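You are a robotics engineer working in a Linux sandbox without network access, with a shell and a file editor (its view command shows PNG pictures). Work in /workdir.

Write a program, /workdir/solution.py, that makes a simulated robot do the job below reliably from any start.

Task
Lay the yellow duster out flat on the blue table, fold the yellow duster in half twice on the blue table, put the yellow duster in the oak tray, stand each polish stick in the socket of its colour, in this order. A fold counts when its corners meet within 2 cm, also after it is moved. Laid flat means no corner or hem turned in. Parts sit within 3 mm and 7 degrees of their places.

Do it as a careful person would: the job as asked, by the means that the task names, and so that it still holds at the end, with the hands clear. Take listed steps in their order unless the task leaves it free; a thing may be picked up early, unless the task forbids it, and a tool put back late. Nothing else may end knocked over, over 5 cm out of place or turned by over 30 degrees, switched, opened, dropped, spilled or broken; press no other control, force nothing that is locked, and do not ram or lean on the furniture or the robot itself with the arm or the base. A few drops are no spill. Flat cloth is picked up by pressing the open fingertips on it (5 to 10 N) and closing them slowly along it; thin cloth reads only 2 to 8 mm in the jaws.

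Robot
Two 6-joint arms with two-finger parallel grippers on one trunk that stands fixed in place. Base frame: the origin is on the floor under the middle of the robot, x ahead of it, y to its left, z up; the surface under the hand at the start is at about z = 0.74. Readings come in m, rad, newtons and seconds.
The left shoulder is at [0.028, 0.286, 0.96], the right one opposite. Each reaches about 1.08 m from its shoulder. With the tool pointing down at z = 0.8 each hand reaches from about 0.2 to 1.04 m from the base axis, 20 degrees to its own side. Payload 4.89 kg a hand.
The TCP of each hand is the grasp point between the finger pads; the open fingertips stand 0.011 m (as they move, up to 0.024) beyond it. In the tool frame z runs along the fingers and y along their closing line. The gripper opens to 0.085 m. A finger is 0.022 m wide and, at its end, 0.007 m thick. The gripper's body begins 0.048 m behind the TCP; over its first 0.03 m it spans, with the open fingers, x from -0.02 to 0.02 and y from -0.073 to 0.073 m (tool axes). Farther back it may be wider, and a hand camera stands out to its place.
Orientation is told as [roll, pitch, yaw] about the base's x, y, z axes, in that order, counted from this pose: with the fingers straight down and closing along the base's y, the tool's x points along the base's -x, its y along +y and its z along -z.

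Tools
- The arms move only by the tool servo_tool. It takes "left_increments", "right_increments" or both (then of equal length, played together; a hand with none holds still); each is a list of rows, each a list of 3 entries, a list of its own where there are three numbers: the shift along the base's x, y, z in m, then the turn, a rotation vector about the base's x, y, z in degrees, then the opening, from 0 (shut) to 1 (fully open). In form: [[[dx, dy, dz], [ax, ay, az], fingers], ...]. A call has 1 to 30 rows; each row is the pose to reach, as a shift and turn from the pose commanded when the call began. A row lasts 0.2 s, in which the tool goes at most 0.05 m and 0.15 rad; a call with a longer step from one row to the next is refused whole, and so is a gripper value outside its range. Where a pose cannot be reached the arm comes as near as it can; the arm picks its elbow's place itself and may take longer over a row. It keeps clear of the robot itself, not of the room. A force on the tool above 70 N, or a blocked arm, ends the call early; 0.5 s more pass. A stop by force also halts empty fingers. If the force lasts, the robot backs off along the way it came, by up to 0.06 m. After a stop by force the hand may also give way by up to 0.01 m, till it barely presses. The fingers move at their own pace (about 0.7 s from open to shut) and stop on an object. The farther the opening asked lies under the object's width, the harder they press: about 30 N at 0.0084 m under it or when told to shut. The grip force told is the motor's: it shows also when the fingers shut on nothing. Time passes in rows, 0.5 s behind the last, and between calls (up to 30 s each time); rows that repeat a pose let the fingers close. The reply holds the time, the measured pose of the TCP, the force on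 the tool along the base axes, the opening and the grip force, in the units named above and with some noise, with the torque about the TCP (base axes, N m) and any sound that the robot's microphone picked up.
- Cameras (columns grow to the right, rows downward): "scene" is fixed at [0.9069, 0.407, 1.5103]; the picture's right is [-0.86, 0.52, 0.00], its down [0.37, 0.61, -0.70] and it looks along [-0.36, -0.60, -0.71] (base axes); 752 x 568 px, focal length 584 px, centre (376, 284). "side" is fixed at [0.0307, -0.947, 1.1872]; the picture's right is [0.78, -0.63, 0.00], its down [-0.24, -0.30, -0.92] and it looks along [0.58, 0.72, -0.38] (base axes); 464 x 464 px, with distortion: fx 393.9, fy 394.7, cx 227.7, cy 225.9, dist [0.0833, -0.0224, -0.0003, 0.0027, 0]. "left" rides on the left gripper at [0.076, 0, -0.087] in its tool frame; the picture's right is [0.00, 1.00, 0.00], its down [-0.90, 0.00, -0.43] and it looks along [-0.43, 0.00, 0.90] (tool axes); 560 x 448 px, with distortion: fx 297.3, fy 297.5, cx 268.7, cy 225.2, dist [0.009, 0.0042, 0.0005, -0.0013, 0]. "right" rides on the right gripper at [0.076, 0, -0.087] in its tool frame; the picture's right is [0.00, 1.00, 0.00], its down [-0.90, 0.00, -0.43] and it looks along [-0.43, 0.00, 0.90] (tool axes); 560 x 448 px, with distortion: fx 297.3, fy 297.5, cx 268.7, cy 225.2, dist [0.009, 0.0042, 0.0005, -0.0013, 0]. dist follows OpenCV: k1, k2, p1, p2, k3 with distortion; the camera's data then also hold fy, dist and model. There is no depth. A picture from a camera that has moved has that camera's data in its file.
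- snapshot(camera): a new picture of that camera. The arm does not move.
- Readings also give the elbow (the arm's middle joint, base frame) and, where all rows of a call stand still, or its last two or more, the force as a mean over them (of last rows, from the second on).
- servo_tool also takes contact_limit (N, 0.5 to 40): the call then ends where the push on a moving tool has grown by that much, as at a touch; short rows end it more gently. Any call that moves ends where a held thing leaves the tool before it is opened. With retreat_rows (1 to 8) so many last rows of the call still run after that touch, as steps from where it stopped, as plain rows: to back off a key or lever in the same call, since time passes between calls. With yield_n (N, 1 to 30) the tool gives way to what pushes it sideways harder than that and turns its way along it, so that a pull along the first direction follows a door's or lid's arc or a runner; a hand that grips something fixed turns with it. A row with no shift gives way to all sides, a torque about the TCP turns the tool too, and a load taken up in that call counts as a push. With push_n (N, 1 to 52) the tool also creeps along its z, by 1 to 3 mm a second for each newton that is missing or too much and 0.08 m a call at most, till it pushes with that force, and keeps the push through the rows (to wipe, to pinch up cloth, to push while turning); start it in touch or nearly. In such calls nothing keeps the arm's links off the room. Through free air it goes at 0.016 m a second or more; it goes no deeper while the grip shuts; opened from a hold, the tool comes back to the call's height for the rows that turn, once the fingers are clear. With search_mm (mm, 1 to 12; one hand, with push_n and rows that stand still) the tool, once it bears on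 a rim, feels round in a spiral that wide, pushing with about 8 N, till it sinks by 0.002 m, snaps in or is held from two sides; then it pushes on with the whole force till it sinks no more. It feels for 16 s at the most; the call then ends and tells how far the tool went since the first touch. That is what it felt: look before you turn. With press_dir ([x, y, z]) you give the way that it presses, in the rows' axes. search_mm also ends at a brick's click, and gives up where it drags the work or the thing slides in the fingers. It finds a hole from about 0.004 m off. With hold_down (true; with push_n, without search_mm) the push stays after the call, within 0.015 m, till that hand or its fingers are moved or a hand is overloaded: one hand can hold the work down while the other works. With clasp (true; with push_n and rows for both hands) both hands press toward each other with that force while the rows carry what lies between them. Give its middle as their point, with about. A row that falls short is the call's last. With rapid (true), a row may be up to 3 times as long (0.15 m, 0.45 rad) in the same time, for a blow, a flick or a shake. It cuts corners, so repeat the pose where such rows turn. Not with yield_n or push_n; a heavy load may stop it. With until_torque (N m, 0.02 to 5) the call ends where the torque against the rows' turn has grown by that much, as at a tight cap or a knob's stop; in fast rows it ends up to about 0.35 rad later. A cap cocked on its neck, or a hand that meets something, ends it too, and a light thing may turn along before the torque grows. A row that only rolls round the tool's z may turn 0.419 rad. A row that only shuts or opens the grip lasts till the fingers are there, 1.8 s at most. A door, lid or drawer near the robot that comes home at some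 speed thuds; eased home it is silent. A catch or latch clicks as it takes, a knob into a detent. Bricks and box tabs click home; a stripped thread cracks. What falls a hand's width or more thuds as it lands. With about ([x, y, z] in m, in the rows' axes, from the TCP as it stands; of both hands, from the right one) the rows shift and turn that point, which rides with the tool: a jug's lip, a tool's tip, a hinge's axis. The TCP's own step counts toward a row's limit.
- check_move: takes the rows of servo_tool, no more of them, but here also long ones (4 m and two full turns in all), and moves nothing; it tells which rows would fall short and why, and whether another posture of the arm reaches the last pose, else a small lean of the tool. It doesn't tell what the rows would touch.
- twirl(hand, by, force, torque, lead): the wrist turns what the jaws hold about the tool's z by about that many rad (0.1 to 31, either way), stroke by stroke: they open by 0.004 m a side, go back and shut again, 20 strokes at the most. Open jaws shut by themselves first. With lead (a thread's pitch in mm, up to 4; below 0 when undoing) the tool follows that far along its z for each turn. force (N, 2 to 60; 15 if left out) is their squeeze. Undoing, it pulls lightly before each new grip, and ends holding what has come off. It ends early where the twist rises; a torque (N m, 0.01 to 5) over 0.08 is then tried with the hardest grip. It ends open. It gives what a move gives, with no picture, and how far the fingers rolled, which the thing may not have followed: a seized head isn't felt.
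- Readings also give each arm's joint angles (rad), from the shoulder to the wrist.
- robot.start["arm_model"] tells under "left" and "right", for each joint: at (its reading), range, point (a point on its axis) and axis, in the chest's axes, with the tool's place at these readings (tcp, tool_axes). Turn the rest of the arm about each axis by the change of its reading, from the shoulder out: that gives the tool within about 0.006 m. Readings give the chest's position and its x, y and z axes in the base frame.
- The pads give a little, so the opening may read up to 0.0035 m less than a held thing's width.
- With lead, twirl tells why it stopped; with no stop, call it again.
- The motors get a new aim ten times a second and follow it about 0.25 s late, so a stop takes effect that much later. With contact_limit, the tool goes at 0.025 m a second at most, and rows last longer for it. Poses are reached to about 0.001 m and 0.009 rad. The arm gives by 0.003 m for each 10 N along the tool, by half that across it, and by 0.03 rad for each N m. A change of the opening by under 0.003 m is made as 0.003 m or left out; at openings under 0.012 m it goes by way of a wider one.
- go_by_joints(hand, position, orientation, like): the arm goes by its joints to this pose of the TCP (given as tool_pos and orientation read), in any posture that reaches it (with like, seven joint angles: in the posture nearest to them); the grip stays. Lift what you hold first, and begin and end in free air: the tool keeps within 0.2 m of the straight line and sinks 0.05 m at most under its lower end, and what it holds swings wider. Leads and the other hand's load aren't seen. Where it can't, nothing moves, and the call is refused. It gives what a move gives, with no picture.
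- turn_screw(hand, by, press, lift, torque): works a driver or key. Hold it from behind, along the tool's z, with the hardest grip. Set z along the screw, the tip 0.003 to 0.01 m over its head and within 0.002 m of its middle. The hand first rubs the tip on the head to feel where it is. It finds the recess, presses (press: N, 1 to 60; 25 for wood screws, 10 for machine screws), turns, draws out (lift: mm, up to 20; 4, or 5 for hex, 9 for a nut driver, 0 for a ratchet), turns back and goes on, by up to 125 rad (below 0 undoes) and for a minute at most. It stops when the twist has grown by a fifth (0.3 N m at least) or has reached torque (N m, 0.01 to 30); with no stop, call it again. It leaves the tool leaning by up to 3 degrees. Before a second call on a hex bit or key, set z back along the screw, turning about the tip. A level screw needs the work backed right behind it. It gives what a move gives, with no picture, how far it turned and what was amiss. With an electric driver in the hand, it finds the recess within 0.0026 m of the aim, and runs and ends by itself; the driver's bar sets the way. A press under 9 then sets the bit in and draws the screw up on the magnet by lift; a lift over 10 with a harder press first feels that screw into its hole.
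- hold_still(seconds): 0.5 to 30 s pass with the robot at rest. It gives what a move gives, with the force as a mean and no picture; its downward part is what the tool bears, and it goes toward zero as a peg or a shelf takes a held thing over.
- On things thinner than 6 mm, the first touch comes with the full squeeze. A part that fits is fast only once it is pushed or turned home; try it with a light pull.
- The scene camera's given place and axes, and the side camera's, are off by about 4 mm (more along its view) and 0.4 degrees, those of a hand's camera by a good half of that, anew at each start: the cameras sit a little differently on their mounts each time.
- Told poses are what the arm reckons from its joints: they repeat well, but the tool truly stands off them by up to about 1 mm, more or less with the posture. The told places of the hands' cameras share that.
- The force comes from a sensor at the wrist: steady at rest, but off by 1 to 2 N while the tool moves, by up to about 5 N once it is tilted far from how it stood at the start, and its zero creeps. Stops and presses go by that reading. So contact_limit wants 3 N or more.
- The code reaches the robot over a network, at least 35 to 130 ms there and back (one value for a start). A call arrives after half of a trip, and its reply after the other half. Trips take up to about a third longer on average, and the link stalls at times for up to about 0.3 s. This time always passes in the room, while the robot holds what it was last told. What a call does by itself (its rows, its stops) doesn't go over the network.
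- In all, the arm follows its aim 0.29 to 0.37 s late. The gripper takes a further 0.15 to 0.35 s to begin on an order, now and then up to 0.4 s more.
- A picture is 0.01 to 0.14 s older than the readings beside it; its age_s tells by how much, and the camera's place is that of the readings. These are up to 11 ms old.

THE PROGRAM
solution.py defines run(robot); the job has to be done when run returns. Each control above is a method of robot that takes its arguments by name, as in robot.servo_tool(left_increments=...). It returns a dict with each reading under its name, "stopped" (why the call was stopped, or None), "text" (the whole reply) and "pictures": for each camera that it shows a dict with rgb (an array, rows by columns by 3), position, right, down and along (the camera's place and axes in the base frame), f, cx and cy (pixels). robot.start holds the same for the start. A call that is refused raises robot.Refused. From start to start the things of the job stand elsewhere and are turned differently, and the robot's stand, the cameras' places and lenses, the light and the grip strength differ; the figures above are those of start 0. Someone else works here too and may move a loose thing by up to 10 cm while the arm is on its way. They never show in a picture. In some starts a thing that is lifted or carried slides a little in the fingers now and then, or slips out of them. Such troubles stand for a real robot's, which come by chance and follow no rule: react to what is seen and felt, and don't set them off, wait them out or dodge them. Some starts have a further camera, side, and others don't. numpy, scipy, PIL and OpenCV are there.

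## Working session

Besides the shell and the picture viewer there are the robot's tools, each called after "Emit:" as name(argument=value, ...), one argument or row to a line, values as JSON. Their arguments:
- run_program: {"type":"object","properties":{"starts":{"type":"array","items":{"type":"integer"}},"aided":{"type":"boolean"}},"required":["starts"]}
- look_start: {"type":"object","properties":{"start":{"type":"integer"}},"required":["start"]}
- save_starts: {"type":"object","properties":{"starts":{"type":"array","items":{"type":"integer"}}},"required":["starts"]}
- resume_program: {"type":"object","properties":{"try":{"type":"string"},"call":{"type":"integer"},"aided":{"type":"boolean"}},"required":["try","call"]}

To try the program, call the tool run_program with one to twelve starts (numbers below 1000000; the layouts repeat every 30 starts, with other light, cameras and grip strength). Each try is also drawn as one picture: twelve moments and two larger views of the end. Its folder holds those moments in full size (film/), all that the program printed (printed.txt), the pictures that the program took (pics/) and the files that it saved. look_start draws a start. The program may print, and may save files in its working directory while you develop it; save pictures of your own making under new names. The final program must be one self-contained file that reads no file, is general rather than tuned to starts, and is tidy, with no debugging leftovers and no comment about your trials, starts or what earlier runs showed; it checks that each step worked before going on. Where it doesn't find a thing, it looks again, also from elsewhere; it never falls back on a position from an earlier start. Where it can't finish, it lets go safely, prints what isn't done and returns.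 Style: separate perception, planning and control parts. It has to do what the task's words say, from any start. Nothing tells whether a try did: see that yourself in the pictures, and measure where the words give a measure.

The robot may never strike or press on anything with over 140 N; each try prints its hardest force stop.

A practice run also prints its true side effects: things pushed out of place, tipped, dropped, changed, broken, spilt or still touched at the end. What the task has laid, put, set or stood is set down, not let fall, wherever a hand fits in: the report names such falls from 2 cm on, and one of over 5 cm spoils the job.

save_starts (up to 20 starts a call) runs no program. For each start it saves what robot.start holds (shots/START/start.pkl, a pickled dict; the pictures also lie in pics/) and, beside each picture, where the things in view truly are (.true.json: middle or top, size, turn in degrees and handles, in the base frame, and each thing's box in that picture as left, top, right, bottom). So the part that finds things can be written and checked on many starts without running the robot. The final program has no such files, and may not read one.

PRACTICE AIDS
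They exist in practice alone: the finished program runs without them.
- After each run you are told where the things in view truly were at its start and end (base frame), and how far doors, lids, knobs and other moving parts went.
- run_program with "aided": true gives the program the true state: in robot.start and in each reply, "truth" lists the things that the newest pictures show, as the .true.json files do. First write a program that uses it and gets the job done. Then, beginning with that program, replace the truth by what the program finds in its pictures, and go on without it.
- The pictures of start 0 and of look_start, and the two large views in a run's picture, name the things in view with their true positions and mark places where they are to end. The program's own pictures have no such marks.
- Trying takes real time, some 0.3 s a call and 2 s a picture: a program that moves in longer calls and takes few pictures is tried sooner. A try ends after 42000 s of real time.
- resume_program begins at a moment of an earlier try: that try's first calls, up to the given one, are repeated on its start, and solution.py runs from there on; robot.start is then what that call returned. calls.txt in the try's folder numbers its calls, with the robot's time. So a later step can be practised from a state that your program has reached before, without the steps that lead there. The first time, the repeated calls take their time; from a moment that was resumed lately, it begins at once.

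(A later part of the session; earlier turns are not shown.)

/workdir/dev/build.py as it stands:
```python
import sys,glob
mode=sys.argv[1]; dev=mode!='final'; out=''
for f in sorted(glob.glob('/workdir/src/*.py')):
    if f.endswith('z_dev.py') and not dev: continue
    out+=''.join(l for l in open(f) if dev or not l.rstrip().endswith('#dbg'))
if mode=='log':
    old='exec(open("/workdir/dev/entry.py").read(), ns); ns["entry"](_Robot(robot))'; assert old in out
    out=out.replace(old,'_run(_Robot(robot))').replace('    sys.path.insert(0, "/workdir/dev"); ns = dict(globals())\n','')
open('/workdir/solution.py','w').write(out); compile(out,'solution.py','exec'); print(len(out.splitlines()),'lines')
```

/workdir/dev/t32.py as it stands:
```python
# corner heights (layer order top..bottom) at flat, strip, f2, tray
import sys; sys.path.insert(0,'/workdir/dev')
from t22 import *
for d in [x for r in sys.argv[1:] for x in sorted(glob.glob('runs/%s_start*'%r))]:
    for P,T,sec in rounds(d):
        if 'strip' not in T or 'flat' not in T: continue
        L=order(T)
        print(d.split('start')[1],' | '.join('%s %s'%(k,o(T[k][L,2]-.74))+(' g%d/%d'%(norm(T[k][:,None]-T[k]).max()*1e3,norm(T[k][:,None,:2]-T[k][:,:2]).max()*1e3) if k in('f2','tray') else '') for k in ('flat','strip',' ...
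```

```bash
cd /workdir && cat src/b_percep.py
```

```text
# ---------------------------------------------------------------------------------------------
# Perception
# ---------------------------------------------------------------------------------------------

Stick = namedtuple("Stick", "place axis fit")                   # axis is None while it stands upright
Socket = namedtuple("Socket", "place fit filled")
Tip = namedtuple("Tip", "index place angle sides bluntness merit")

# Sheen brings white and blue close to the colours round them, so their masks are cut at several strengths.
LEVELS = {"white": (-100, -15, 10, 30, 45, 60), "blue": (6, 16, 26, 40)}


class Tray(namedtuple("Tray", "place along")):
    def border(self, margin=0.0):
        return box(self.place, self.along, TRAY_SIDE + 2 * margin, TRAY_SIDE + 2 * margin)


class Stand(namedtuple("Stand", "place along sockets")):
    def border(self, margin=0.0):
        return box(self.place, self.along, 4 * SOCKET_PITCH + 2 * margin, SOCKET_PITCH + 2 * margin)

    def moved_to(self, colour, place):
        """The stand shifted so that the socket of this colour is at the place."""
        shift = place - self.sockets[colour]
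        return Stand(self.place + shift, self.along, {name: socket + shift for name, socket in self.sockets.items()})


class Grid:
    """A square raster on the table; rows run along x and columns along y."""

    def __init__(self, centre, half, step):
        self.start, self.step = np.asarray(centre, float) - half, step
        ticks = np.arange(round(2 * half / step)) * step
        self.places = np.stack(np.meshgrid(ticks, ticks, indexing="ij"), -1) + self.start

    def fill(self, polygon):
        mask = np.zeros(self.places.shape[:2], np.uint8)
        cv2.fillPoly(mask, [np.int32(np.round((polygon - self.start) / self.step))[:, ::-1].copy()], 1)
        return mask > 0

    def borders(self, mask):
        """Outlines of the mask's patches, the largest first."""
        return [c[:, 0, ::-1] * self.step + self.start for c in sorted(pixel_borders(mask), key=cv2.contourArea)[::-1]]


def pixel_borders(mask):
    return cv2.findContours(np.uint8(mask), cv2.RETR_EXTERNAL, cv2.CHAIN_APPROX_NONE)[0]


def disc(radius):
    return cv2.getStructuringElement(cv2.MORPH_ELLIPSE, (2 * radius + 1, 2 * radius + 1))


def opened(mask, radius):
    return cv2.morphologyEx(np.uint8(mask), cv2.MORPH_OPEN, disc(radius)) > 0


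def closed(mask, radius):
    return cv2.morphologyEx(np.uint8(mask), cv2.MORPH_CLOSE, disc(radius)) > 0


def grown(mask, radius):
    return cv2.dilate(np.uint8(mask), disc(radius)) > 0


def table_in(rgb, coolness=1.06):
    """The mask of the bluish pixels, and their usual colour, which is the table's."""
    r, g, b = np.moveaxis(rgb, -1, 0)
    table = (b > coolness * r) & (b > g) & (b > 45)
    return table, np.median(rgb[table], 0) if table.sum() > 500 else TABLE_COLOUR


def balanced(rgb):
    """The picture with most of its colour cast and exposure taken out; not all, since sheen pales the table too."""
    return rgb * np.float32(TABLE_COLOUR / table_in(rgb, 1.02)[1]) ** 0.75


def blueness(rgb):
    """How much bluer than the table round it each pixel is: by difference if it is light, by ratio if it is dark."""
    table, usual = table_in(rgb)
    small = cv2.resize(np.where(table[..., None], rgb, np.float32(usual)), None, fx=0.25, fy=0.25,
                       interpolation=cv2.INTER_AREA)
    nearby = cv2.resize(cv2.medianBlur(np.uint8(np.clip(small, 1, 255)), 41), table.shape[::-1])
    by_difference, by_ratio = (rgb - nearby) @ (-2, 1.3, 0.9), 55 * np.log(rgb / nearby) @ (-2, 1.3, 1.2)
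    return np.where((rgb[..., 2:] > (1.15, 0.92) * rgb[..., :2]).all(-1), np.maximum(by_difference, by_ratio), -100)


def sort_colours(rgb, strength):
    """Masks by colour; pale ones are judged against the table's own blue."""
    r, g, b = np.moveaxis(rgb, -1, 0)
    table, usual = table_in(rgb)
    warmth = np.log(r / b * usual[2] / usual[0])
    red = (r > 1.25 * g) & (g - b < 0.33 * (r - b)) & (r > 45)
    green = (g > 1.08 * r) & (g > 1.15 * b) & (g > 25)
    warm = (warmth > 0.56) & (r > 40) & ~red & ~green
    pale = (warmth > 0.17) & (r > 0.95 * b) | (warmth > 0.27) | (strength["white"] > 56)
    return {"table": table, "red": red, "green": green, "warm": warm, "blue": strength["blue"] > LEVELS["blue"][0],
            "white": pale & ~warm & (r < 1.2 * g) & (g > 0.68 * usual[1]) & ~green,
            "yellow": warm & (g > 0.72 * r) & (g - b > 0.72 * (r - b)) & (b < 0.62 * g)}


class View:
    """One picture, its camera model and its colour masks.

    offset corrects the camera's told place along the picture's right and down;
    fingers says that it is a hand camera, whose lower corners show the gripper.
    """

    def __init__(self, picture, offset=(0.0, 0.0), fingers=False):
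        u, _, vt = np.linalg.svd(np.array([picture["right"], picture["down"], picture["along"]], float))
        self.axes = u @ vt
        self.origin = np.array(picture["position"], float) + np.array(offset) @ self.axes[:2]
        f, cx, cy = picture["f"], picture["cx"], picture["cy"]
        self.matrix = np.array([[f, 0, cx], [0, picture.get("fy", f), cy], [0, 0, 1]], float)
        self.distortion = np.array(picture.get("dist", np.zeros(5)), float)
        rows, columns = np.indices(picture["rgb"].shape[:2])
        gripper = ((rows > cy + 0.11 * f) & (abs(columns - cx) > 0.27 * f)) | (rows > cy + 0.6 * f)
        self.clear = np.pad(~(gripper & fingers)[2:-2, 2:-2], 2)
        seen = cv2.GaussianBlur(np.float32(picture["rgb"]), (0, 0), 0.8) + 4
        rgb = balanced(seen)
        self.shade = np.log(np.float32(picture["rgb"][..., :2]).sum(-1) + 8)
        self.strength = {"white": 100 * np.log(rgb.min(-1) / TABLE_COLOUR[0]) + 20 * (seen.min(-1) > 250),
                         "blue": blueness(rgb)}
        masks = sort_colours(rgb, self.strength)
        self.masks = {colour: mask & self.clear for colour, mask in masks.items()}

    def project(self, points):
        c = (np.asarray(points, float) - self.origin) @ self.axes.T
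        x, y = (c[..., i] / np.maximum(c[..., 2], 1e-3) for i in (0, 1))
        k1, k2, p1, p2, k3 = self.distortion
        rr = np.minimum(x * x + y * y, 2.5)
        gain = 1 + rr * (k1 + rr * (k2 + rr * k3))
        bent = np.stack([x * gain + 2 * p1 * x * y + p2 * (rr + 2 * x * x),
                         y * gain + 2 * p2 * x * y + p1 * (rr + 2 * y * y)], -1)
        return bent * np.diag(self.matrix)[:2] + self.matrix[:2, 2]

    def place_of(self, pixel, height):
        """Where the pixel's ray is this high over the table."""
        x, y = cv2.undistortPoints(np.float64(pixel).reshape(1, 1, 2), self.matrix, self.distortion).ravel()
        ray = np.array([x, y, 1]) @ self.axes
        return (self.origin + ray * (TABLE_Z + height - self.origin[2]) / min(ray[2], -1e-3))[:2]

    def slant(self, place):
        """How far the line of sight to a place runs sideways for each metre that it falls."""
        return (place - self.origin[:2]) / (self.origin[2] - TABLE_Z)

    def on_grid(self, image, grid, height):
        """An image of this view laid onto the grid, for things at this height."""
        points = np.dstack([grid.places, np.full(grid.places.shape[:2], TABLE_Z + height)])
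        pixels = np.float32(np.clip(self.project(points), -10, 5000))
        return cv2.remap(np.float32(image), pixels[..., 0], pixels[..., 1], cv2.INTER_LINEAR)

    def from_above(self, mask, grid, height=0.0):
        return self.on_grid(mask, grid, height) > 0.5

    def silhouette(self, points):
        """The mask of the pixels that a convex body covers."""
        hull = cv2.convexHull(np.int32(np.clip(np.round(self.project(points)), -5000, 5000)))
        in_front = ((points - self.origin) @ self.axes[2]).min() > 0.03
        return cv2.fillConvexPoly(np.zeros(self.clear.shape, np.uint8), hull, int(in_front)) > 0


def camera_offset(views, places):
    """The error of a hand camera's place, from where two of its views put the same thing."""
    shifts = [view.axes[:2, :2] + np.outer(view.axes[:2, 2], view.slant(place)) for view, place in zip(views, places)]
    return np.linalg.solve((shifts[0] - shifts[1]).T, places[1] - places[0])


def parallax_height(views, places):
    """How high a point is that two views put at these places on the table."""
    spread = views[1].slant(places[1]) - views[0].slant(places[0])
    return (places[1] - places[0]) @ spread / (spread @ spread)


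# Table, tray, stand and sticks

def find_table(views):
    """The rectangle of the blue top, as far as the views show it."""
    grid = Grid((0.8, 0.0), 1.2, 0.005)
    borders = grid.borders(np.any([opened(view.from_above(view.masks["table"], grid), 5) for view in views], 0))
    if not borders or area_of(borders[0]) < 0.05:
        return None
    top, limits = grid.fill(borders[0]), []
    for lines in (top.T, top):
        lines = lines[lines.sum(1) > 20]
        limits.append((np.percentile(lines.argmax(1), 15), len(top) - 1 - np.percentile(lines[:, ::-1].argmax(1), 15)))
    low, high = np.array(limits).T * grid.step + grid.start
    return box((low + high) / 2, AHEAD, *(high - low))


def find_tray(view, table):
    """The wooden square on the table, or None if the view does not show all of it."""
    grid = Grid(table.mean(0), 0.7, 0.002)
    warm, pale, yellow = (view.from_above(view.masks[name], grid, TRAY_HEIGHT) & grid.fill(table)
                          for name in ("warm", "white", "yellow"))
    for wood in (warm, warm | opened(pale, 4)):         # in strong light parts of it are nearly white
        for patch in filter(lambda border: area_of(border) > 0.04, grid.borders(closed(wood, 1))):
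            for border in grid.borders(opened(grid.fill(patch), 18)):
                centre, size, angle = cv2.minAreaRect(np.float32(border))
                square = max(abs(np.array(size) - TRAY_SIDE)) < 0.018 and area_of(border) > 0.88 * size[0] * size[1]
                if square and yellow[grid.fill(border)].mean() < 0.7:
                    return Tray(np.array(centre, float), toward(wrap(np.radians(angle), np.pi / 2)))
    return None


RIM = np.array([toward(angle) for angle in np.arange(20) * np.pi / 10])


def upright_cylinder(place, radius, low, high):
    return np.array([above(place + radius * spoke, height) for height in (low, high) for spoke in RIM])


def standing_stick(place, floor=0.0):
    return upright_cylinder(place, STICK_RADIUS, floor, floor + STICK_LENGTH)


def socket_ring(place, margin=0.0):
    return upright_cylinder(place, SOCKET_RADIUS + margin, SOCKET_FLOOR, SOCKET_TOP)


def filled_socket(place):
    return np.vstack([socket_ring(place), standing_stick(place, SOCKET_FLOOR)])


def lying_stick(pose):
    """pose holds the place of its middle and the heading of its axis, as an arc at its end."""
    axis = toward(pose[2] / STICK_LENGTH)
    return np.array([above(pose[:2] + axis * end + across(axis) * STICK_RADIUS * x, STICK_RADIUS * (1 + y))
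                     for end in (-STICK_LENGTH / 2, STICK_LENGTH / 2) for x, y in RIM])


def overlap(view, patch, points):
    """Shared over joint area of a convex patch of pixels and the outline of a convex body."""
    body = cv2.convexHull(np.float32(view.project(points)))
    shared = cv2.intersectConvexConvex(patch, body)[0]
    return shared / (cv2.contourArea(patch) + cv2.contourArea(body) - shared)


def fit_body(view, patch, shape, guess):
    """The parameters with which a shape covers the patch best, and how well it does."""
    simplex = np.vstack([guess, guess + 0.004 * np.eye(len(guess))])
    best = minimize(lambda p: -overlap(view, patch, shape(p)), guess, method="Nelder-Mead",
                    options={"initial_simplex": simplex, "xatol": 2e-4, "fatol": 2e-3, "maxfev": 80})
    return best.x, -best.fun


def stands_out(strength, patch):
    """Whether a colour is clearly stronger in a patch than round it, and falls off sharply at its border."""
    inside = cv2.fillConvexPoly(np.zeros(strength.shape, np.uint8), np.int32(patch), 1) > 0
    outside = np.median(strength[grown(inside, 4) & ~grown(inside, 1)])
    return (np.percentile(strength[inside], 85) > 18 + max(outside, -8)
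            and np.percentile(strength[inside & grown(~inside, 4)], 70) > 15 + outside)


def colour_patches(view, colour, table, within=True):
    """Convex patches of a colour that are wholly in view, over the table, and of a stick's or socket's size."""
    cut_off, masks = grown(~view.clear, 1), [view.masks[colour] & within]
    if colour in LEVELS:
        masks = [masks[0] & (view.strength[colour] > level) for level in LEVELS[colour]]
    for border in (border for mask in masks for border in pixel_borders(opened(mask, 1))):
        patch = cv2.convexHull(np.float32(border))
        moments = cv2.moments(patch)
        if moments["m00"] < 40 or cut_off[border[:, 0, 1], border[:, 0, 0]].any():
            continue
        middle = np.array([moments["m10"], moments["m01"]]) / moments["m00"]
        place = view.place_of(middle, 0.03)
        size = moments["m00"] * (norm(above(place, 0.03) - view.origin) / view.matrix[0, 0]) ** 2
        if depth_in(table, place) > -0.01 and 3e-4 < size < 5e-3:
            if colour not in LEVELS or stands_out(view.strength[colour], patch):
                yield patch, middle


def shows_stick_top(view, colour, place):
    """Whether the top of a stick is seen over the socket at this place, about as light as the socket's rim."""
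    grid = Grid(place, 0.022, 0.001)
    radii, height = norm(grid.places - place), SOCKET_FLOOR + STICK_LENGTH
    rim = np.median(view.on_grid(view.shade, grid, SOCKET_TOP)[abs(radii - SOCKET_RADIUS + 0.0025) < 0.001])
    top = view.from_above(view.masks[colour], grid, height) & (view.on_grid(view.shade, grid, height) > rim - 0.25)
    return top[radii < 0.75 * STICK_RADIUS].mean() > 0.85


def has_neighbour(view, place):
    """Whether something less blue than the table adjoins a place, as the rest of the stand does each socket."""
    grid = Grid(place, 0.05, 0.002)
    ring = abs(norm(grid.places - place) - 0.038) < 0.012
    return (view.on_grid(view.strength["blue"], grid, SOCKET_FLOOR)[ring] < -15).mean() > 0.12


def socket_candidates(view, colour, table):
    """The patches of a colour that look like a socket, and more so than like a stick on the table."""
    found = []
    for patch, middle in colour_patches(view, colour, table):
        socket = Socket(*fit_body(view, patch, filled_socket, view.place_of(middle, 0.03)), True)
        if socket.fit < 0.8 or not shows_stick_top(view, colour, socket.place):
            socket = Socket(*fit_body(view, patch, socket_ring, view.place_of(middle, 0.018)), False)
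        if socket.fit > 0.65 and socket.fit > fit_body(view, patch, standing_stick, socket.place)[1]:
            found.append(socket)
    return found


def find_socket(view, colour, table):
    """The socket of this colour, empty or with its stick; or None."""
    good = [socket for socket in socket_candidates(view, colour, table) if socket.fit > 0.8
            and has_neighbour(view, socket.place)]
    return max(good, key=lambda socket: socket.fit, default=None)


def find_stand(view, table):
    """The row of four empty sockets; a single unclear one is told from the other three if it lies between them."""
    slots = (np.arange(4) - 1.5) * SOCKET_PITCH
    found = {colour: socket_candidates(view, colour, table) for colour in COLOURS}
    best, best_score = None, 2.0
    for first, last in permutations(COLOURS, 2):
        for a, b in product(found[first], found[last]):
            if abs(norm(b.place - a.place) - 3 * SOCKET_PITCH) > 0.01:
                continue
            for inner in permutations(set(COLOURS) - {first, last}):
                order, along = (first, *inner, last), unit(b.place - a.place)
                expected = (a.place + b.place) / 2 + np.outer(slots, along)
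                near = [[s for s in found[colour] if norm(s.place - place) < 0.008]
                        for colour, place in zip(order, expected)]
                seen = [(slot, max(sockets, key=lambda s: s.fit)) for slot, sockets in zip(slots, near) if sockets]
                score = sum(socket.fit for _, socket in seen)
                if score > best_score:
                    middle = np.average([socket.place - slot * along for slot, socket in seen], 0,
                                        [socket.fit ** 8 for _, socket in seen])
                    best, best_score = Stand(middle, along, dict(zip(order, middle + np.outer(slots, along)))), score
    return best


def find_stick(view, colour, table, stand):
    """The stick of this colour, upright or lying, anywhere but on the stand; None if it is not seen well.

    From a slant the two ways of lying look much alike, and upright is preferred the more.
    """
    found, off_socket = [], ~view.silhouette(socket_ring(stand.sockets[colour], 0.004))
    for patch, middle in colour_patches(view, colour, table, off_socket):
        place, fit = fit_body(view, patch, standing_stick, view.place_of(middle, STICK_LENGTH / 2))
        level = np.array([view.place_of(pixel, STICK_RADIUS) for pixel in patch[:, 0]])
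        guess = np.r_[view.place_of(middle, STICK_RADIUS), heading(fit_line(level)[1]) * STICK_LENGTH]
        pose, lying_fit = fit_body(view, patch, lying_stick, guess)
        if lying_fit > fit + 0.05 + 0.15 * norm(view.slant(place)):
            found.append(Stick(pose[:2], toward(pose[2] / STICK_LENGTH), lying_fit))
        else:
            found.append(Stick(place, None, fit))
    good = [stick for stick in found if stick.fit > 0.76 and depth_in(stand.border(), stick.place) < 0]
    return max(good, key=lambda stick: stick.fit, default=None)


# The duster

class Outline:
    """The duster's outline on the table, counter-clockwise in even steps."""

    STEP = 0.002

    def __init__(self, border, view, height):
        if cv2.contourArea(np.float32(border), True) < 0:
            border = border[::-1]
        border = sum(np.roll(border, k, 0) for k in range(-2, 3)) / 5
        ring = np.vstack([border, border[:1]])
        run = np.r_[0, np.cumsum(norm(np.diff(ring, axis=0)))]
        self.points = np.stack([np.interp(np.arange(0, run[-1], self.STEP), run, ring[:, i]) for i in (0, 1)], 1)
        self.area = area_of(self.points)
        self.cover = self.area / CLOTH_SIDE ** 2
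        centre, size, angle = cv2.minAreaRect(np.float32(self.points))
        self.place = np.array(centre, float)
        self.length, self.width = max(size), min(size)
        self.along = toward(np.radians(angle) + (size[0] < size[1]) * np.pi / 2)
        self.grid = Grid(self.place, 0.3, 0.001)
        inside = self.grid.fill(self.points)
        self.whole = view.from_above(view.clear, self.grid, height)[grown(inside, 4)].all()
        self.depths = cv2.distanceTransform(np.uint8(inside), cv2.DIST_L2, 5) * self.grid.step
        self.inner = self.depths > 0.004
        shade, weight = view.on_grid(view.shade, self.grid, height), np.float32(self.inner)
        fine, coarse = (cv2.GaussianBlur(shade * weight, (0, 0), blur) / (cv2.GaussianBlur(weight, (0, 0), blur) + 1e-4)
                        for blur in (1.5, 6))
        self.wrinkles = abs(fine - coarse)
        self.tips = self.find_tips()

    def depth(self, places):
        """How far these places lie inside the outline."""
        cells = np.clip(np.int32(np.round((places - self.grid.start) / self.grid.step)), 0, len(self.depths) - 1)
        return self.depths[cells[..., 0], cells[..., 1]]

    def roughness(self, a, b, reach):
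        """How wrinkled the cloth looks near the line from a to b; smooth cloth gives less than 1."""
        near = gap_to_segment(self.grid.places[self.inner][::7], a, b) < reach
        return self.wrinkles[self.inner][::7][near].mean() / 0.013 if near.any() else 3.0

    def stretch(self, first, last):
        """The points from one index on to another."""
        return self.points[(first + np.arange((last - first) % len(self.points) + 1)) % len(self.points)]

    def tip_at(self, index):
        """The bend of the outline at an index; merit tells how much it looks like one of the duster's own corners."""
        ahead = fit_line(self.stretch(index + 3, index + 14))
        behind = fit_line(self.stretch(index - 14, index - 3)[::-1])
        angle = (heading(behind[1]) - heading(ahead[1])) % (2 * np.pi)
        bluntness = norm(self.points - crossing(ahead, behind)).min()
        place = self.points[index]
        doubt = self.roughness(place, place, 0.06) * np.exp(2 * abs(angle - np.pi / 2)) * (1 + (bluntness / 0.006) ** 2)
        return Tip(index, place, angle, (ahead[1], behind[1]), bluntness, 1 / (1 + 0.7 * doubt))

    def find_tips(self):
        onward, before = np.roll(self.points, -7, 0) - self.points, self.points - np.roll(self.points, 7, 0)
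        bend = wrap(heading(onward.T) - heading(before.T))
        peak = np.all([bend >= np.roll(bend, k) for k in range(-9, 10)], 0)
        return [self.tip_at(index) for index in np.flatnonzero(peak & (bend > 0.45))]

    def bow(self, first, last):
        """How far the outline between two indices leaves the straight line."""
        points = self.stretch(first, last)
        return gap_to_segment(points, points[0], points[-1]).max()

    def hem_end(self, tip, sense):
        """Where the straight hem ends that leaves a tip counter-clockwise (sense 1) or clockwise (-1)."""
        steps = 10
        while steps * self.STEP < CLOTH_SIDE and self.bow(*(tip.index, tip.index + sense * steps)[::sense]) < 0.008:
            steps += 2
        return self.tip_at((tip.index + sense * (steps - 4)) % len(self.points))

    def corners(self):
        """The bends that stand out farthest toward the corners of the bounding rectangle, counter-clockwise."""
        diagonals = [toward(heading(self.along) + np.pi / 4 + k * np.pi / 2) for k in range(4)]
        return [self.tip_at(int(np.argmax(self.points @ diagonal))) for diagonal in diagonals]

    def frame(self):
        """The corners, counter-clockwise, in which the straight lines along the four sides cross."""
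        ends = [corner.index for corner in self.corners()]
        sides = [self.stretch(first, last) for first, last in zip(ends, np.roll(ends, -1))]
        lines = [fit_line(side[len(side) // 8:len(side) - len(side) // 8]) for side in sides]
        return np.array([crossing(lines[k - 1], lines[k]) for k in range(4)])

    def stagger(self):
        """The widest step at any corner, which is how far apart the corners of layers lie that show there."""
        diagonals = heading(self.along) + np.pi / 4 + np.arange(4) * np.pi / 2
        first, second = (self.points[np.argmax(self.points @ toward(diagonals + swing), 0)] for swing in (-0.52, 0.52))
        return norm(first - second).max()

    def farthest(self, direction):
        """The middle of that part of the outline which lies farthest in a direction."""
        runs = self.points @ direction
        return self.points[runs > runs.max() - 0.0015].mean(0)

    def edge_point(self, place, outward):
        """Where the line from a place inside the outline leaves it."""
        offsets = self.points - place
        return place + outward * (offsets[abs(offsets @ across(outward)) < 0.012] @ outward).max()


def find_cloth(view, table, tray, height=0.003):
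    """The outline of the largest yellow patch; off the wood its pale and shaded parts count too."""
    coarse = Grid(table.mean(0), 0.75, 0.005)
    patches = coarse.borders(opened(view.from_above(view.masks["yellow"], coarse, height), 1))
    patches = [p for p in patches if area_of(p) > 0.003 and depth_in(table, p.mean(0)) > -0.05]
    if not patches:
        return None
    grid = Grid(patches[0].mean(0), 0.33, 0.001)
    yellow = closed(opened(view.from_above(view.masks["yellow"], grid, height), 2), 4)
    off_wood = grid.fill(table - 0.008 * np.sign(table - table.mean(0))) & ~grid.fill(tray.border(0.02))
    cloth = opened(yellow | (view.from_above(view.masks["warm"], grid, height) & off_wood), 1)
    border = max(grid.borders(cloth), key=lambda b: (grid.fill(b) & yellow).sum())
    return Outline(border, view, height)


def lies_flat(outline):
    """Whether the outline is the full square, with no hem and no corner turned in."""
    frame = outline.frame()
    sides, diagonals = norm(frame - np.roll(frame, 1, 0)), norm(frame[:2] - frame[2:])
    return (outline.cover > 0.94 and sides.min() > CLOTH_SIDE - 0.012 and abs(diagonals[0] - diagonals[1]) < 0.012
            and all(norm(outline.points - corner).min() < 0.0105 for corner in frame))


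def is_folded(outline, times):
    """Whether the outline is that of the duster folded in half so many times, its layers edge on edge."""
    length, width = CLOTH_SIDE / times, CLOTH_SIDE / 2
    return (-0.012 < outline.length - length < 0.013 and -0.012 < outline.width - width < 0.01
            and outline.area > 0.937 * outline.length * outline.width and outline.stagger() < 0.021)
```

```bash
cd /workdir && cp -r src src_v9 && python3 dev/build.py log
```

```text
2101 lines
```

Emit:
run_program(
  starts=[270,271,273,274,275,276,277,278,279,280,281,282],
  aided=true,
)

```text
start 270: the program ran to its end; ended at 706 s after 302 calls; force stops 0; side effects: none; picture: runs/082_start270/film.png
truly, at the start (base frame, m): yellow duster middle [0.487, -0.053, 0.76], its own corners [[0.517, 0.044, 0.742], [0.574, -0.115, 0.741], [0.405, -0.068, 0.77], [0.454, 0.042, 0.741]], 35% lying open; blue table top [0.698, -0.255, 0.74], turned -90.0 degrees; duster tray top [0.517, -0.585, 0.745], turned -97.0 degrees; red polish stick middle [0.795, 0.106, 0.77], turned 141.0 degrees; white polish stick middle [0.885, -0.004, 0.77], turned 74.0 degrees; green polish stick middle [0.699, 0.087, 0.77], turned -125.0 degrees; blue polish stick middle [0.632, 0.178, 0.77], turned -30.0 degrees; polish stick stand middle [0.688, -0.545, 0.754], turned -90.0 degrees; oak tray middle [0.517, -0.585, 0.754], turned -97.0 degrees
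truly, at the end (base frame, m): yellow duster middle [0.514, -0.586, 0.749], its own corners [[0.46, -0.507, 0.748], [0.457, -0.507, 0.749], [0.453, -0.512, 0.751], [0.456, -0.509, 0.747]], 27% lying open; blue table top [0.698, -0.255, 0.74], turned -90.0 degrees; duster tray top [0.517, -0.585, 0.745], turned -97.0 degrees; red polish stick middle [0.687, -0.473, 0.778], turned 141.0 degrees; white polish stick middle [0.684, -0.52, 0.778], turned 71.0 degrees; green polish stick middle [0.682, -0.568, 0.778], turned -124.0 degrees; blue polish stick middle [0.68, -0.616, 0.778], turned -31.0 degrees; oak tray middle [0.517, -0.585, 0.754], turned -97.0 degrees; polish stick stand middle [0.683, -0.544, 0.754], turned -93.0 degrees
Done: the duster is folded and in the tray, and the sticks stand in their sockets.

start 271: the program ran to its end; ended at 658 s after 294 calls; force stops 0; side effects: none; picture: runs/082_start271/film.png
truly, at the start (base frame, m): yellow duster middle [0.486, 0.227, 0.758], its own corners [[0.535, 0.279, 0.741], [0.533, 0.14, 0.741], [0.447, 0.232, 0.782], [0.448, 0.306, 0.741]], 35% lying open; blue table top [0.648, -0.055, 0.74], turned -90.0 degrees; duster tray top [0.464, -0.326, 0.745], turned -95.0 degrees; red polish stick middle [0.619, 0.07, 0.77], turned -119.0 degrees; white polish stick middle [0.634, 0.364, 0.77], turned -109.0 degrees; green polish stick middle [0.709, 0.196, 0.77], turned -141.0 degrees; blue polish stick middle [0.727, 0.38, 0.77], turned 157.0 degrees; polish stick stand middle [0.638, -0.345, 0.754], turned -90.0 degrees; oak tray middle [0.464, -0.326, 0.754], turned -95.0 degrees
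truly, at the end (base frame, m): yellow duster middle [0.461, -0.326, 0.749], its own corners [[0.401, -0.247, 0.75], [0.399, -0.249, 0.747], [0.392, -0.26, 0.747], [0.395, -0.255, 0.751]], 27% lying open; blue table top [0.648, -0.055, 0.74], turned -90.0 degrees; duster tray top [0.464, -0.326, 0.745], turned -95.0 degrees; red polish stick middle [0.634, -0.274, 0.778], turned -124.0 degrees; white polish stick middle [0.636, -0.322, 0.778], turned -102.0 degrees; green polish stick middle [0.637, -0.37, 0.778], turned -141.0 degrees; blue polish stick middle [0.637, -0.418, 0.778], turned 157.0 degrees; oak tray middle [0.464, -0.326, 0.754], turned -95.0 degrees; polish stick stand middle [0.636, -0.346, 0.754], turned -89.0 degrees
Done: the duster is folded and in the tray, and the sticks stand in their sockets.

start 273: the program ran to its end; ended at 707 s after 303 calls; force stops 0; side effects: none; picture: runs/082_start273/film.png
truly, at the start (base frame, m): yellow duster middle [0.432, 0.181, 0.759], its own corners [[0.487, 0.233, 0.741], [0.461, 0.085, 0.741], [0.419, 0.15, 0.766], [0.421, 0.258, 0.751]], 30% lying open; blue table top [0.648, -0.055, 0.74], turned -90.0 degrees; duster tray top [0.452, -0.393, 0.745], turned -81.0 degrees; red polish stick middle [0.74, 0.219, 0.77], turned -138.0 degrees; white polish stick middle [0.717, 0.046, 0.77], turned 5.0 degrees; green polish stick middle [0.536, 0.004, 0.77], turned 135.0 degrees; blue polish stick middle [0.681, 0.404, 0.77], turned 15.0 degrees; polish stick stand middle [0.638, -0.345, 0.754], turned -90.0 degrees; oak tray middle [0.452, -0.393, 0.754], turned -81.0 degrees
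truly, at the end (base frame, m): yellow duster middle [0.444, -0.395, 0.75], its own corners [[0.363, -0.334, 0.749], [0.367, -0.333, 0.746], [0.365, -0.343, 0.746], [0.369, -0.34, 0.762]], 27% lying open; blue table top [0.648, -0.055, 0.74], turned -90.0 degrees; duster tray top [0.452, -0.393, 0.745], turned -81.0 degrees; red polish stick middle [0.629, -0.271, 0.778], turned -138.0 degrees; white polish stick middle [0.629, -0.318, 0.778], turned 6.0 degrees; green polish stick middle [0.63, -0.368, 0.778], turned 133.0 degrees; blue polish stick middle [0.63, -0.415, 0.778], turned 15.0 degrees; oak tray middle [0.452, -0.393, 0.754], turned -81.0 degrees; polish stick stand middle [0.63, -0.343, 0.754], turned -90.0 degrees
Done: the duster is folded and in the tray, and the sticks stand in their sockets.

start 274: the program ran to its end; ended at 757 s after 348 calls; force stops 0; side effects: none; picture: runs/082_start274/film.png
truly, at the start (base frame, m): yellow duster middle [0.487, 0.126, 0.759], its own corners [[0.518, 0.197, 0.741], [0.55, 0.06, 0.741], [0.439, 0.122, 0.789], [0.442, 0.207, 0.741]], 31% lying open; blue table top [0.698, -0.155, 0.74], turned -90.0 degrees; duster tray top [0.5, -0.491, 0.745], turned -81.0 degrees; red polish stick middle [0.719, -0.041, 0.77], turned -43.0 degrees; white polish stick middle [0.745, 0.276, 0.77], turned -23.0 degrees; green polish stick middle [0.696, 0.097, 0.77], turned -79.0 degrees; blue polish stick middle [0.638, 0.259, 0.77], turned 176.0 degrees; oak tray middle [0.5, -0.491, 0.754], turned -81.0 degrees; polish stick stand middle [0.688, -0.445, 0.754], turned -90.0 degrees
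truly, at the end (base frame, m): yellow duster middle [0.497, -0.494, 0.749], its own corners [[0.418, -0.438, 0.754], [0.423, -0.432, 0.748], [0.421, -0.434, 0.747], [0.423, -0.438, 0.746]], 27% lying open; blue table top [0.698, -0.155, 0.74], turned -90.0 degrees; duster tray top [0.5, -0.491, 0.745], turned -81.0 degrees; red polish stick middle [0.688, -0.372, 0.778], turned -39.0 degrees; white polish stick middle [0.688, -0.422, 0.778], turned -24.0 degrees; green polish stick middle [0.688, -0.469, 0.778], turned -79.0 degrees; blue polish stick middle [0.688, -0.518, 0.778], turned 171.0 degrees; oak tray middle [0.5, -0.491, 0.754], turned -81.0 degrees; polish stick stand middle [0.688, -0.445, 0.754], turned -90.0 degrees
Done: the duster is folded and in the tray, and the sticks stand in their sockets.

start 275: the program ran to its end; ended at 2085 s after 800 calls; force stops 0; side effects: none; picture: runs/082_start275/film.png
truly, at the start (base frame, m): yellow duster middle [0.537, 0.13, 0.758], its own corners [[0.579, 0.188, 0.741], [0.606, 0.058, 0.741], [0.482, 0.131, 0.776], [0.515, 0.191, 0.741]], 34% lying open; blue table top [0.748, -0.155, 0.74], turned -90.0 degrees; duster tray top [0.555, -0.433, 0.745], turned -83.0 degrees; red polish stick middle [0.665, -0.054, 0.77], turned -151.0 degrees; white polish stick middle [0.772, 0.211, 0.77], turned 158.0 degrees; green polish stick middle [0.854, 0.129, 0.77], turned -165.0 degrees; blue polish stick middle [0.743, 0.005, 0.77], turned -5.0 degrees; polish stick stand middle [0.738, -0.445, 0.754], turned -90.0 degrees; oak tray middle [0.555, -0.433, 0.754], turned -83.0 degrees
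truly, at the end (base frame, m): yellow duster middle [0.552, -0.436, 0.749], its own corners [[0.476, -0.38, 0.754], [0.479, -0.37, 0.748], [0.477, -0.372, 0.747], [0.477, -0.375, 0.746]], 27% lying open; blue table top [0.748, -0.155, 0.74], turned -90.0 degrees; duster tray top [0.555, -0.433, 0.745], turned -83.0 degrees; red polish stick middle [0.735, -0.375, 0.778], turned -150.0 degrees; white polish stick middle [0.734, -0.423, 0.778], turned 157.0 degrees; green polish stick middle [0.735, -0.471, 0.778], turned -166.0 degrees; blue polish stick middle [0.735, -0.518, 0.778], turned -6.0 degrees; oak tray middle [0.555, -0.433, 0.754], turned -83.0 degrees
Done: the duster is folded and in the tray, and the sticks stand in their sockets.

start 276: the program ran to its end; ended at 623 s after 295 calls; force stops 0; side effects: none; picture: runs/082_start276/film.png
truly, at the start (base frame, m): yellow duster middle [0.568, 0.043, 0.756], its own corners [[0.621, 0.098, 0.741], [0.632, -0.036, 0.741], [0.514, 0.046, 0.778], [0.523, 0.112, 0.741]], 36% lying open; blue table top [0.748, -0.255, 0.74], turned -90.0 degrees; duster tray top [0.546, -0.589, 0.745], turned -83.0 degrees; red polish stick middle [0.815, 0.075, 0.77], turned 67.0 degrees; white polish stick middle [0.733, -0.11, 0.77], turned 145.0 degrees; green polish stick middle [0.815, 0.161, 0.77], turned -101.0 degrees; blue polish stick middle [0.854, -0.148, 0.77], turned -138.0 degrees; oak tray middle [0.546, -0.589, 0.754], turned -83.0 degrees; polish stick stand middle [0.738, -0.545, 0.754], turned -90.0 degrees
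truly, at the end (base frame, m): yellow duster middle [0.543, -0.59, 0.749], its own corners [[0.465, -0.529, 0.747], [0.468, -0.528, 0.746], [0.465, -0.538, 0.746], [0.469, -0.529, 0.75]], 27% lying open; blue table top [0.748, -0.255, 0.74], turned -90.0 degrees; duster tray top [0.546, -0.589, 0.745], turned -83.0 degrees; red polish stick middle [0.738, -0.473, 0.778], turned 60.0 degrees; white polish stick middle [0.739, -0.521, 0.778], turned 146.0 degrees; green polish stick middle [0.738, -0.569, 0.778], turned -101.0 degrees; blue polish stick middle [0.738, -0.616, 0.778], turned -139.0 degrees; oak tray middle [0.546, -0.589, 0.754], turned -83.0 degrees
Done: the duster is folded and in the tray, and the sticks stand in their sockets.

start 277: the program ran to its end; ended at 527 s after 261 calls; force stops 0; side effects: none; picture: runs/082_start277/film.png
truly, at the start (base frame, m): yellow duster middle [0.457, -0.038, 0.758], its own corners [[0.504, 0.024, 0.741], [0.554, -0.111, 0.741], [0.399, -0.036, 0.769], [0.425, 0.025, 0.741]], 37% lying open; blue table top [0.698, -0.255, 0.74], turned -90.0 degrees; duster tray top [0.494, -0.584, 0.745], turned -91.0 degrees; red polish stick middle [0.799, 0.126, 0.77], turned -10.0 degrees; white polish stick middle [0.709, 0.073, 0.77], turned 19.0 degrees; green polish stick middle [0.603, -0.162, 0.77], turned -111.0 degrees; blue polish stick middle [0.788, -0.124, 0.77], turned -132.0 degrees; polish stick stand middle [0.688, -0.545, 0.754], turned -90.0 degrees; oak tray middle [0.494, -0.584, 0.754], turned -91.0 degrees
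truly, at the end (base frame, m): yellow duster middle [0.488, -0.586, 0.75], its own corners [[0.413, -0.527, 0.746], [0.419, -0.522, 0.751], [0.419, -0.515, 0.749], [0.421, -0.514, 0.748]], 27% lying open; blue table top [0.698, -0.255, 0.74], turned -90.0 degrees; duster tray top [0.494, -0.584, 0.745], turned -91.0 degrees; red polish stick middle [0.688, -0.474, 0.778], turned -12.0 degrees; white polish stick middle [0.688, -0.522, 0.778], turned 18.0 degrees; green polish stick middle [0.688, -0.569, 0.778], turned -111.0 degrees; blue polish stick middle [0.688, -0.617, 0.778], turned -132.0 degrees; oak tray middle [0.494, -0.584, 0.754], turned -91.0 degrees; polish stick stand middle [0.688, -0.545, 0.754], turned -90.0 degrees
Done: the duster is folded and in the tray, and the sticks stand in their sockets.

start 278: the program ran to its end; ended at 934 s after 416 calls; force stops 0; side effects: none; picture: runs/082_start278/film.png
truly, at the start (base frame, m): yellow duster middle [0.553, 0.042, 0.758], its own corners [[0.574, 0.115, 0.741], [0.627, -0.013, 0.741], [0.491, 0.038, 0.755], [0.489, 0.105, 0.741]], 33% lying open; blue table top [0.698, -0.205, 0.74], turned -90.0 degrees; duster tray top [0.501, -0.458, 0.745], turned -93.0 degrees; red polish stick middle [0.786, 0.289, 0.77], turned -77.0 degrees; white polish stick middle [0.661, 0.022, 0.77], turned -160.0 degrees; green polish stick middle [0.81, 0.171, 0.77], turned -92.0 degrees; blue polish stick middle [0.704, 0.213, 0.77], turned 83.0 degrees; oak tray middle [0.501, -0.458, 0.754], turned -93.0 degrees; polish stick stand middle [0.688, -0.495, 0.754], turned -90.0 degrees
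truly, at the end (base frame, m): yellow duster middle [0.5, -0.461, 0.749], its own corners [[0.435, -0.386, 0.748], [0.439, -0.39, 0.746], [0.436, -0.388, 0.751], [0.436, -0.384, 0.749]], 27% lying open; blue table top [0.698, -0.205, 0.74], turned -90.0 degrees; duster tray top [0.501, -0.458, 0.745], turned -93.0 degrees; red polish stick middle [0.688, -0.421, 0.778], turned -79.0 degrees; white polish stick middle [0.687, -0.469, 0.778], turned -161.0 degrees; green polish stick middle [0.686, -0.517, 0.778], turned -92.0 degrees; blue polish stick middle [0.685, -0.565, 0.778], turned 84.0 degrees; oak tray middle [0.501, -0.458, 0.754], turned -93.0 degrees; polish stick stand middle [0.686, -0.492, 0.754], turned -91.0 degrees
truly, parts that move: door lever turns from 0 (shut) to 40 (open) degrees: -0 at the start, -0 to -0 on the way, -0 at the end
Done: the duster is folded and in the tray, and the sticks stand in their sockets.

start 279: the program ran to its end; ended at 2488 s after 969 calls; force stops 0; side effects: none; picture: runs/082_start279/film.png
truly, at the start (base frame, m): yellow duster middle [0.514, 0.476, 0.758], its own corners [[0.536, 0.554, 0.754], [0.572, 0.415, 0.741], [0.406, 0.351, 0.741], [0.458, 0.565, 0.741]], 41% lying open; blue table top [0.698, 0.195, 0.74], turned -90.0 degrees; duster tray top [0.509, -0.141, 0.745], turned -100.0 degrees; red polish stick middle [0.852, 0.6, 0.77], turned 2.0 degrees; white polish stick middle [0.744, 0.233, 0.77], turned -39.0 degrees; green polish stick middle [0.81, 0.359, 0.77], turned -38.0 degrees; blue polish stick middle [0.791, 0.465, 0.77], turned -89.0 degrees; oak tray middle [0.509, -0.141, 0.754], turned -100.0 degrees; polish stick stand middle [0.688,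 -0.095, 0.754], turned -90.0 degrees
truly, at the end (base frame, m): yellow duster middle [0.504, -0.142, 0.749], its own corners [[0.455, -0.061, 0.747], [0.446, -0.06, 0.749], [0.446, -0.064, 0.751], [0.449, -0.067, 0.747]], 27% lying open; blue table top [0.698, 0.195, 0.74], turned -90.0 degrees; duster tray top [0.509, -0.141, 0.745], turned -100.0 degrees; red polish stick middle [0.687, -0.027, 0.778], turned 11.0 degrees; white polish stick middle [0.687, -0.075, 0.778], turned -42.0 degrees; green polish stick middle [0.686, -0.122, 0.778], turned -37.0 degrees; blue polish stick middle [0.686, -0.17, 0.778], turned -90.0 degrees; lantern plinth middle [0.618, -0.59, 0.808], turned -90.0 degrees
Done: the duster is folded and in the tray, and the sticks stand in their sockets.

start 280: the program ran to its end; ended at 955 s after 404 calls; force stops 0; side effects: none; picture: runs/082_start280/film.png
truly, at the start (base frame, m): yellow duster middle [0.633, 0.203, 0.764], its own corners [[0.65, 0.272, 0.741], [0.691, 0.135, 0.741], [0.575, 0.206, 0.778], [0.588, 0.288, 0.744]], 26% lying open; blue table top [0.848, -0.055, 0.74], turned -90.0 degrees; duster tray top [0.652, -0.297, 0.745], turned -81.0 degrees; red polish stick middle [0.805, 0.35, 0.77], turned -160.0 degrees; white polish stick middle [1.008, 0.146, 0.77], turned 67.0 degrees; green polish stick middle [0.831, 0.082, 0.77], turned 168.0 degrees; blue polish stick middle [0.842, 0.143, 0.77], turned -59.0 degrees; oak tray middle [0.652, -0.297, 0.754], turned -81.0 degrees; polish stick stand middle [0.838, -0.345, 0.754], turned -90.0 degrees
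truly, at the end (base frame, m): yellow duster middle [0.652, -0.304, 0.749], its own corners [[0.603, -0.385, 0.746], [0.597, -0.384, 0.746], [0.596, -0.384, 0.748], [0.598, -0.385, 0.75]], 27% lying open; blue table top [0.848, -0.055, 0.74], turned -90.0 degrees; duster tray top [0.652, -0.297, 0.745], turned -81.0 degrees; red polish stick middle [0.838, -0.274, 0.778], turned -168.0 degrees; white polish stick middle [0.837, -0.321, 0.778], turned 67.0 degrees; green polish stick middle [0.839, -0.369, 0.778], turned 169.0 degrees; blue polish stick middle [0.838, -0.417, 0.778], turned -56.0 degrees
Done: the duster is folded and in the tray, and the sticks stand in their sockets.

start 281: the program ran to its end; ended at 657 s after 304 calls; force stops 0; side effects: none; picture: runs/082_start281/film.png
truly, at the start (base frame, m): yellow duster middle [0.544, 0.212, 0.758], its own corners [[0.595, 0.286, 0.741], [0.6, 0.121, 0.741], [0.495, 0.213, 0.758], [0.495, 0.284, 0.741]], 33% lying open; blue table top [0.748, -0.105, 0.74], turned -90.0 degrees; duster tray top [0.555, -0.443, 0.745], turned -73.0 degrees; red polish stick middle [0.86, 0.02, 0.77], turned 94.0 degrees; white polish stick middle [0.809, 0.068, 0.77], turned -47.0 degrees; green polish stick middle [0.734, 0.153, 0.77], turned 41.0 degrees; blue polish stick middle [0.891, 0.157, 0.77], turned 19.0 degrees; polish stick stand middle [0.738, -0.395, 0.754], turned -90.0 degrees; oak tray middle [0.555, -0.443, 0.754], turned -73.0 degrees
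truly, at the end (base frame, m): yellow duster middle [0.557, -0.447, 0.749], its own corners [[0.472, -0.399, 0.756], [0.473, -0.396, 0.748], [0.474, -0.397, 0.747], [0.473, -0.401, 0.746]], 27% lying open; blue table top [0.748, -0.105, 0.74], turned -90.0 degrees; duster tray top [0.555, -0.443, 0.745], turned -73.0 degrees; red polish stick middle [0.735, -0.324, 0.778], turned 93.0 degrees; white polish stick middle [0.735, -0.372, 0.778], turned -46.0 degrees; green polish stick middle [0.733, -0.42, 0.778], turned 38.0 degrees; blue polish stick middle [0.734, -0.468, 0.778], turned 20.0 degrees; oak tray middle [0.555, -0.443, 0.754], turned -73.0 degrees
Done: the duster is folded and in the tray, and the sticks stand in their sockets.

start 282: the program ran to its end; ended at 802 s after 360 calls; force stops 0; side effects: none; picture: runs/082_start282/film.png
truly, at the start (base frame, m): yellow duster middle [0.472, 0.135, 0.758], its own corners [[0.522, 0.191, 0.741], [0.537, 0.054, 0.741], [0.408, 0.136, 0.772], [0.431, 0.213, 0.741]], 36% lying open; blue table top [0.698, -0.155, 0.74], turned -90.0 degrees; duster tray top [0.523, -0.447, 0.745], turned -97.0 degrees; red polish stick middle [0.822, 0.18, 0.77], turned 157.0 degrees; white polish stick middle [0.72, 0.099, 0.77], turned 89.0 degrees; green polish stick middle [0.619, 0.252, 0.77], turned -54.0 degrees; blue polish stick middle [0.764, 0.2, 0.77], turned -19.0 degrees; oak tray middle [0.523, -0.447, 0.754], turned -97.0 degrees; polish stick stand middle [0.688, -0.445, 0.754], turned -90.0 degrees
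truly, at the end (base frame, m): yellow duster middle [0.518, -0.447, 0.75], its own corners [[0.448, -0.379, 0.746], [0.455, -0.374, 0.753], [0.459, -0.368, 0.751], [0.462, -0.368, 0.749]], 28% lying open; blue table top [0.698, -0.155, 0.74], turned -90.0 degrees; duster tray top [0.523, -0.447, 0.745], turned -97.0 degrees; red polish stick middle [0.689, -0.374, 0.778], turned 150.0 degrees; white polish stick middle [0.688, -0.422, 0.778], turned 89.0 degrees; green polish stick middle [0.688, -0.469, 0.778], turned -56.0 degrees; blue polish stick middle [0.688, -0.517, 0.778], turned -33.0 degrees; oak tray middle [0.523, -0.447, 0.754], turned -97.0 degrees; polish stick stand middle [0.688, -0.445, 0.754], turned -90.0 degrees
Done: the duster is folded and in the tray, and the sticks stand in their sockets.
```

```bash
cd /workdir; for d in runs/082_start*; do echo "== $d"; grep -hE "curl|AGAIN|FLAT|TRAY ok|TROUBLE" $(find $d -name log.txt) | sed 's/^\[[^]]*\] //' | tr '\n' ';'; echo; done; python3 dev/t32.py 082 | tail -40
```

```text
== runs/082_start270
curl 4.6 [1];FLAT;curl 3.2 [2, 4, 6, 1];curl 7.7 [8, 9, 11, 7];TRAY ok;
== runs/082_start271
curl -1.9 [1];FLAT;curl 3.8 [6, 3, 1, 8];curl 9.2 [10, 7, 7, 11];TRAY ok;
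== runs/082_start273
curl 4.7 [8];FLAT;curl 1.8 [5, 3, 1, 16];curl 6.9 [9, 6, 6, 22];TRAY ok;
== runs/082_start274
curl 8.6 [11];curl 2.8 [1];FLAT;curl 4.7 [8, 2, 2, 1];curl 12.0 [14, 8, 7, 6];TRAY ok;
== runs/082_start275
curl 1.7 [2];FLAT;AGAIN;curl 0.2 [1];FLAT;AGAIN;curl 2.9 [4];FLAT;curl 8.5 [8, 3, 2, 1];curl 6.4 [14, 8, 7, 6];TRAY ok;
== runs/082_start276
curl 11.7 [8];curl 6.1 [1];FLAT;curl 3.5 [3, 1, 1, 4];curl 7.4 [7, 6, 6, 10];TRAY ok;
== runs/082_start277
curl 5.0 [1];FLAT;curl 5.6 [1, 6, 4, 3];curl 11.8 [6, 11, 9, 8];TRAY ok;
== runs/082_start278
curl 10.4 [12];curl 0.1 [1];FLAT;curl -1.0 [3, 1, 6, 5];curl 4.3 [8, 6, 11, 9];TRAY ok;
== runs/082_start279
curl 2.4 [1];FLAT;curl 7.4 [2, 1, 6, 4];AGAIN;curl 3.7 [1];FLAT;AGAIN;curl 5.9 [3];FLAT;AGAIN;curl 3.9 [1];FLAT;curl 5.1 [1, 4, 3, 1];AGAIN;curl 4.1 [1];FLAT;curl 4.8 [2, 3, 5, 1];curl 8.2 [7, 9, 11, 7];TRAY ok;
== runs/082_start280
curl 3.8 [1];FLAT;AGAIN;curl 4.3 [1];FLAT;curl 4.8 [1, 1, 2, 4];curl 9.0 [6, 6, 8, 10];TRAY ok;
== runs/082_start281
curl 4.7 [5];FLAT;curl 8.4 [9, 3, 2, 1];curl 16.2 [16, 8, 7, 6];TRAY ok;
== runs/082_start282
curl 2.9 [3];FLAT;curl 7.4 [1, 8, 6, 4];curl 13.5 [6, 13, 11, 9];TRAY ok;
270 flat   1   5   3   1 | strip   3   1   1   3 | f2   6   4   2   1 g7/6 | tray  11   9   8   7 g9/8
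271 flat   1   1   1   1 | strip   4   3   1   2 | f2   8   6   3   1 g14/13 | tray  11  10   7   7 g16/15
273 flat   8   6   1   1 | strip  13   2   1   2 | f2  16   5   3   1 g15/9 | tray  22   9   6   6 g17/10
274 flat   1  11   1  12 | strip   5   1   1  14 | f2   8   2   2   1 g17/16 | tray  14   8   7   6 g9/7
275 flat   2   1   1   1 | strip   4   1   1   3 | f2   5   4   2   1 g11/10
275 flat   4  12   1  11 | strip   6   1   4  13 | f2   8   3   2   1 g13/11 | tray  14   8   7   6 g12/10
276 flat   1   7   1   1 | strip   2   1   1   3 | f2   4   3   1   1 g16/16 | tray  10   7   6   6 g10/10
277 flat   1   1  10  10 | strip   3   1   1  16 | f2   6   4   3   1 g16/16 | tray  11   9   8   6 g15/15
278 flat   1   9  10   1 | strip   2   1   1   3 | f2   6   5   3   1 g11/10 | tray  11   9   8   6 g7/6
279 flat   1  11   1   1 | strip   2   1   1   3 | f2   6   4   2   1 g13/12 | tray  10   9   8   6 g6/6
279 flat   1   7   1   1 | strip   2   1   1   3 | f2   7   1   2   1 g20/20
279 flat   3   1   1   1 | strip   5   3   2   6 | f2  10   4   1   1 g19/19
279 flat   1   2   6   1 | strip   3   1   1   3 | f2   4   3   1   1 g15/15 | tray  10   8   7   6 g14/14
279 flat   1   1   1   1 | strip   2   1   1   3 | f2   5   3   2   1 g17/17 | tray  11   9   7   7 g10/9
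280 flat   1   3   4   1 | strip   2   1   1   3 | f2   4   2   1   1 g13/13 | tray  10   8   6   6 g7/7
281 flat   5   1   1  11 | strip   6   1   1  13 | f2   9   3   2   1 g12/10 | tray  16   8   7   6 g10/5
282 flat   3   1  10   2 | strip   5   1   1   7 | f2   8   6   4   1 g18/18 | tray  13  11   9   6 g18/17
```

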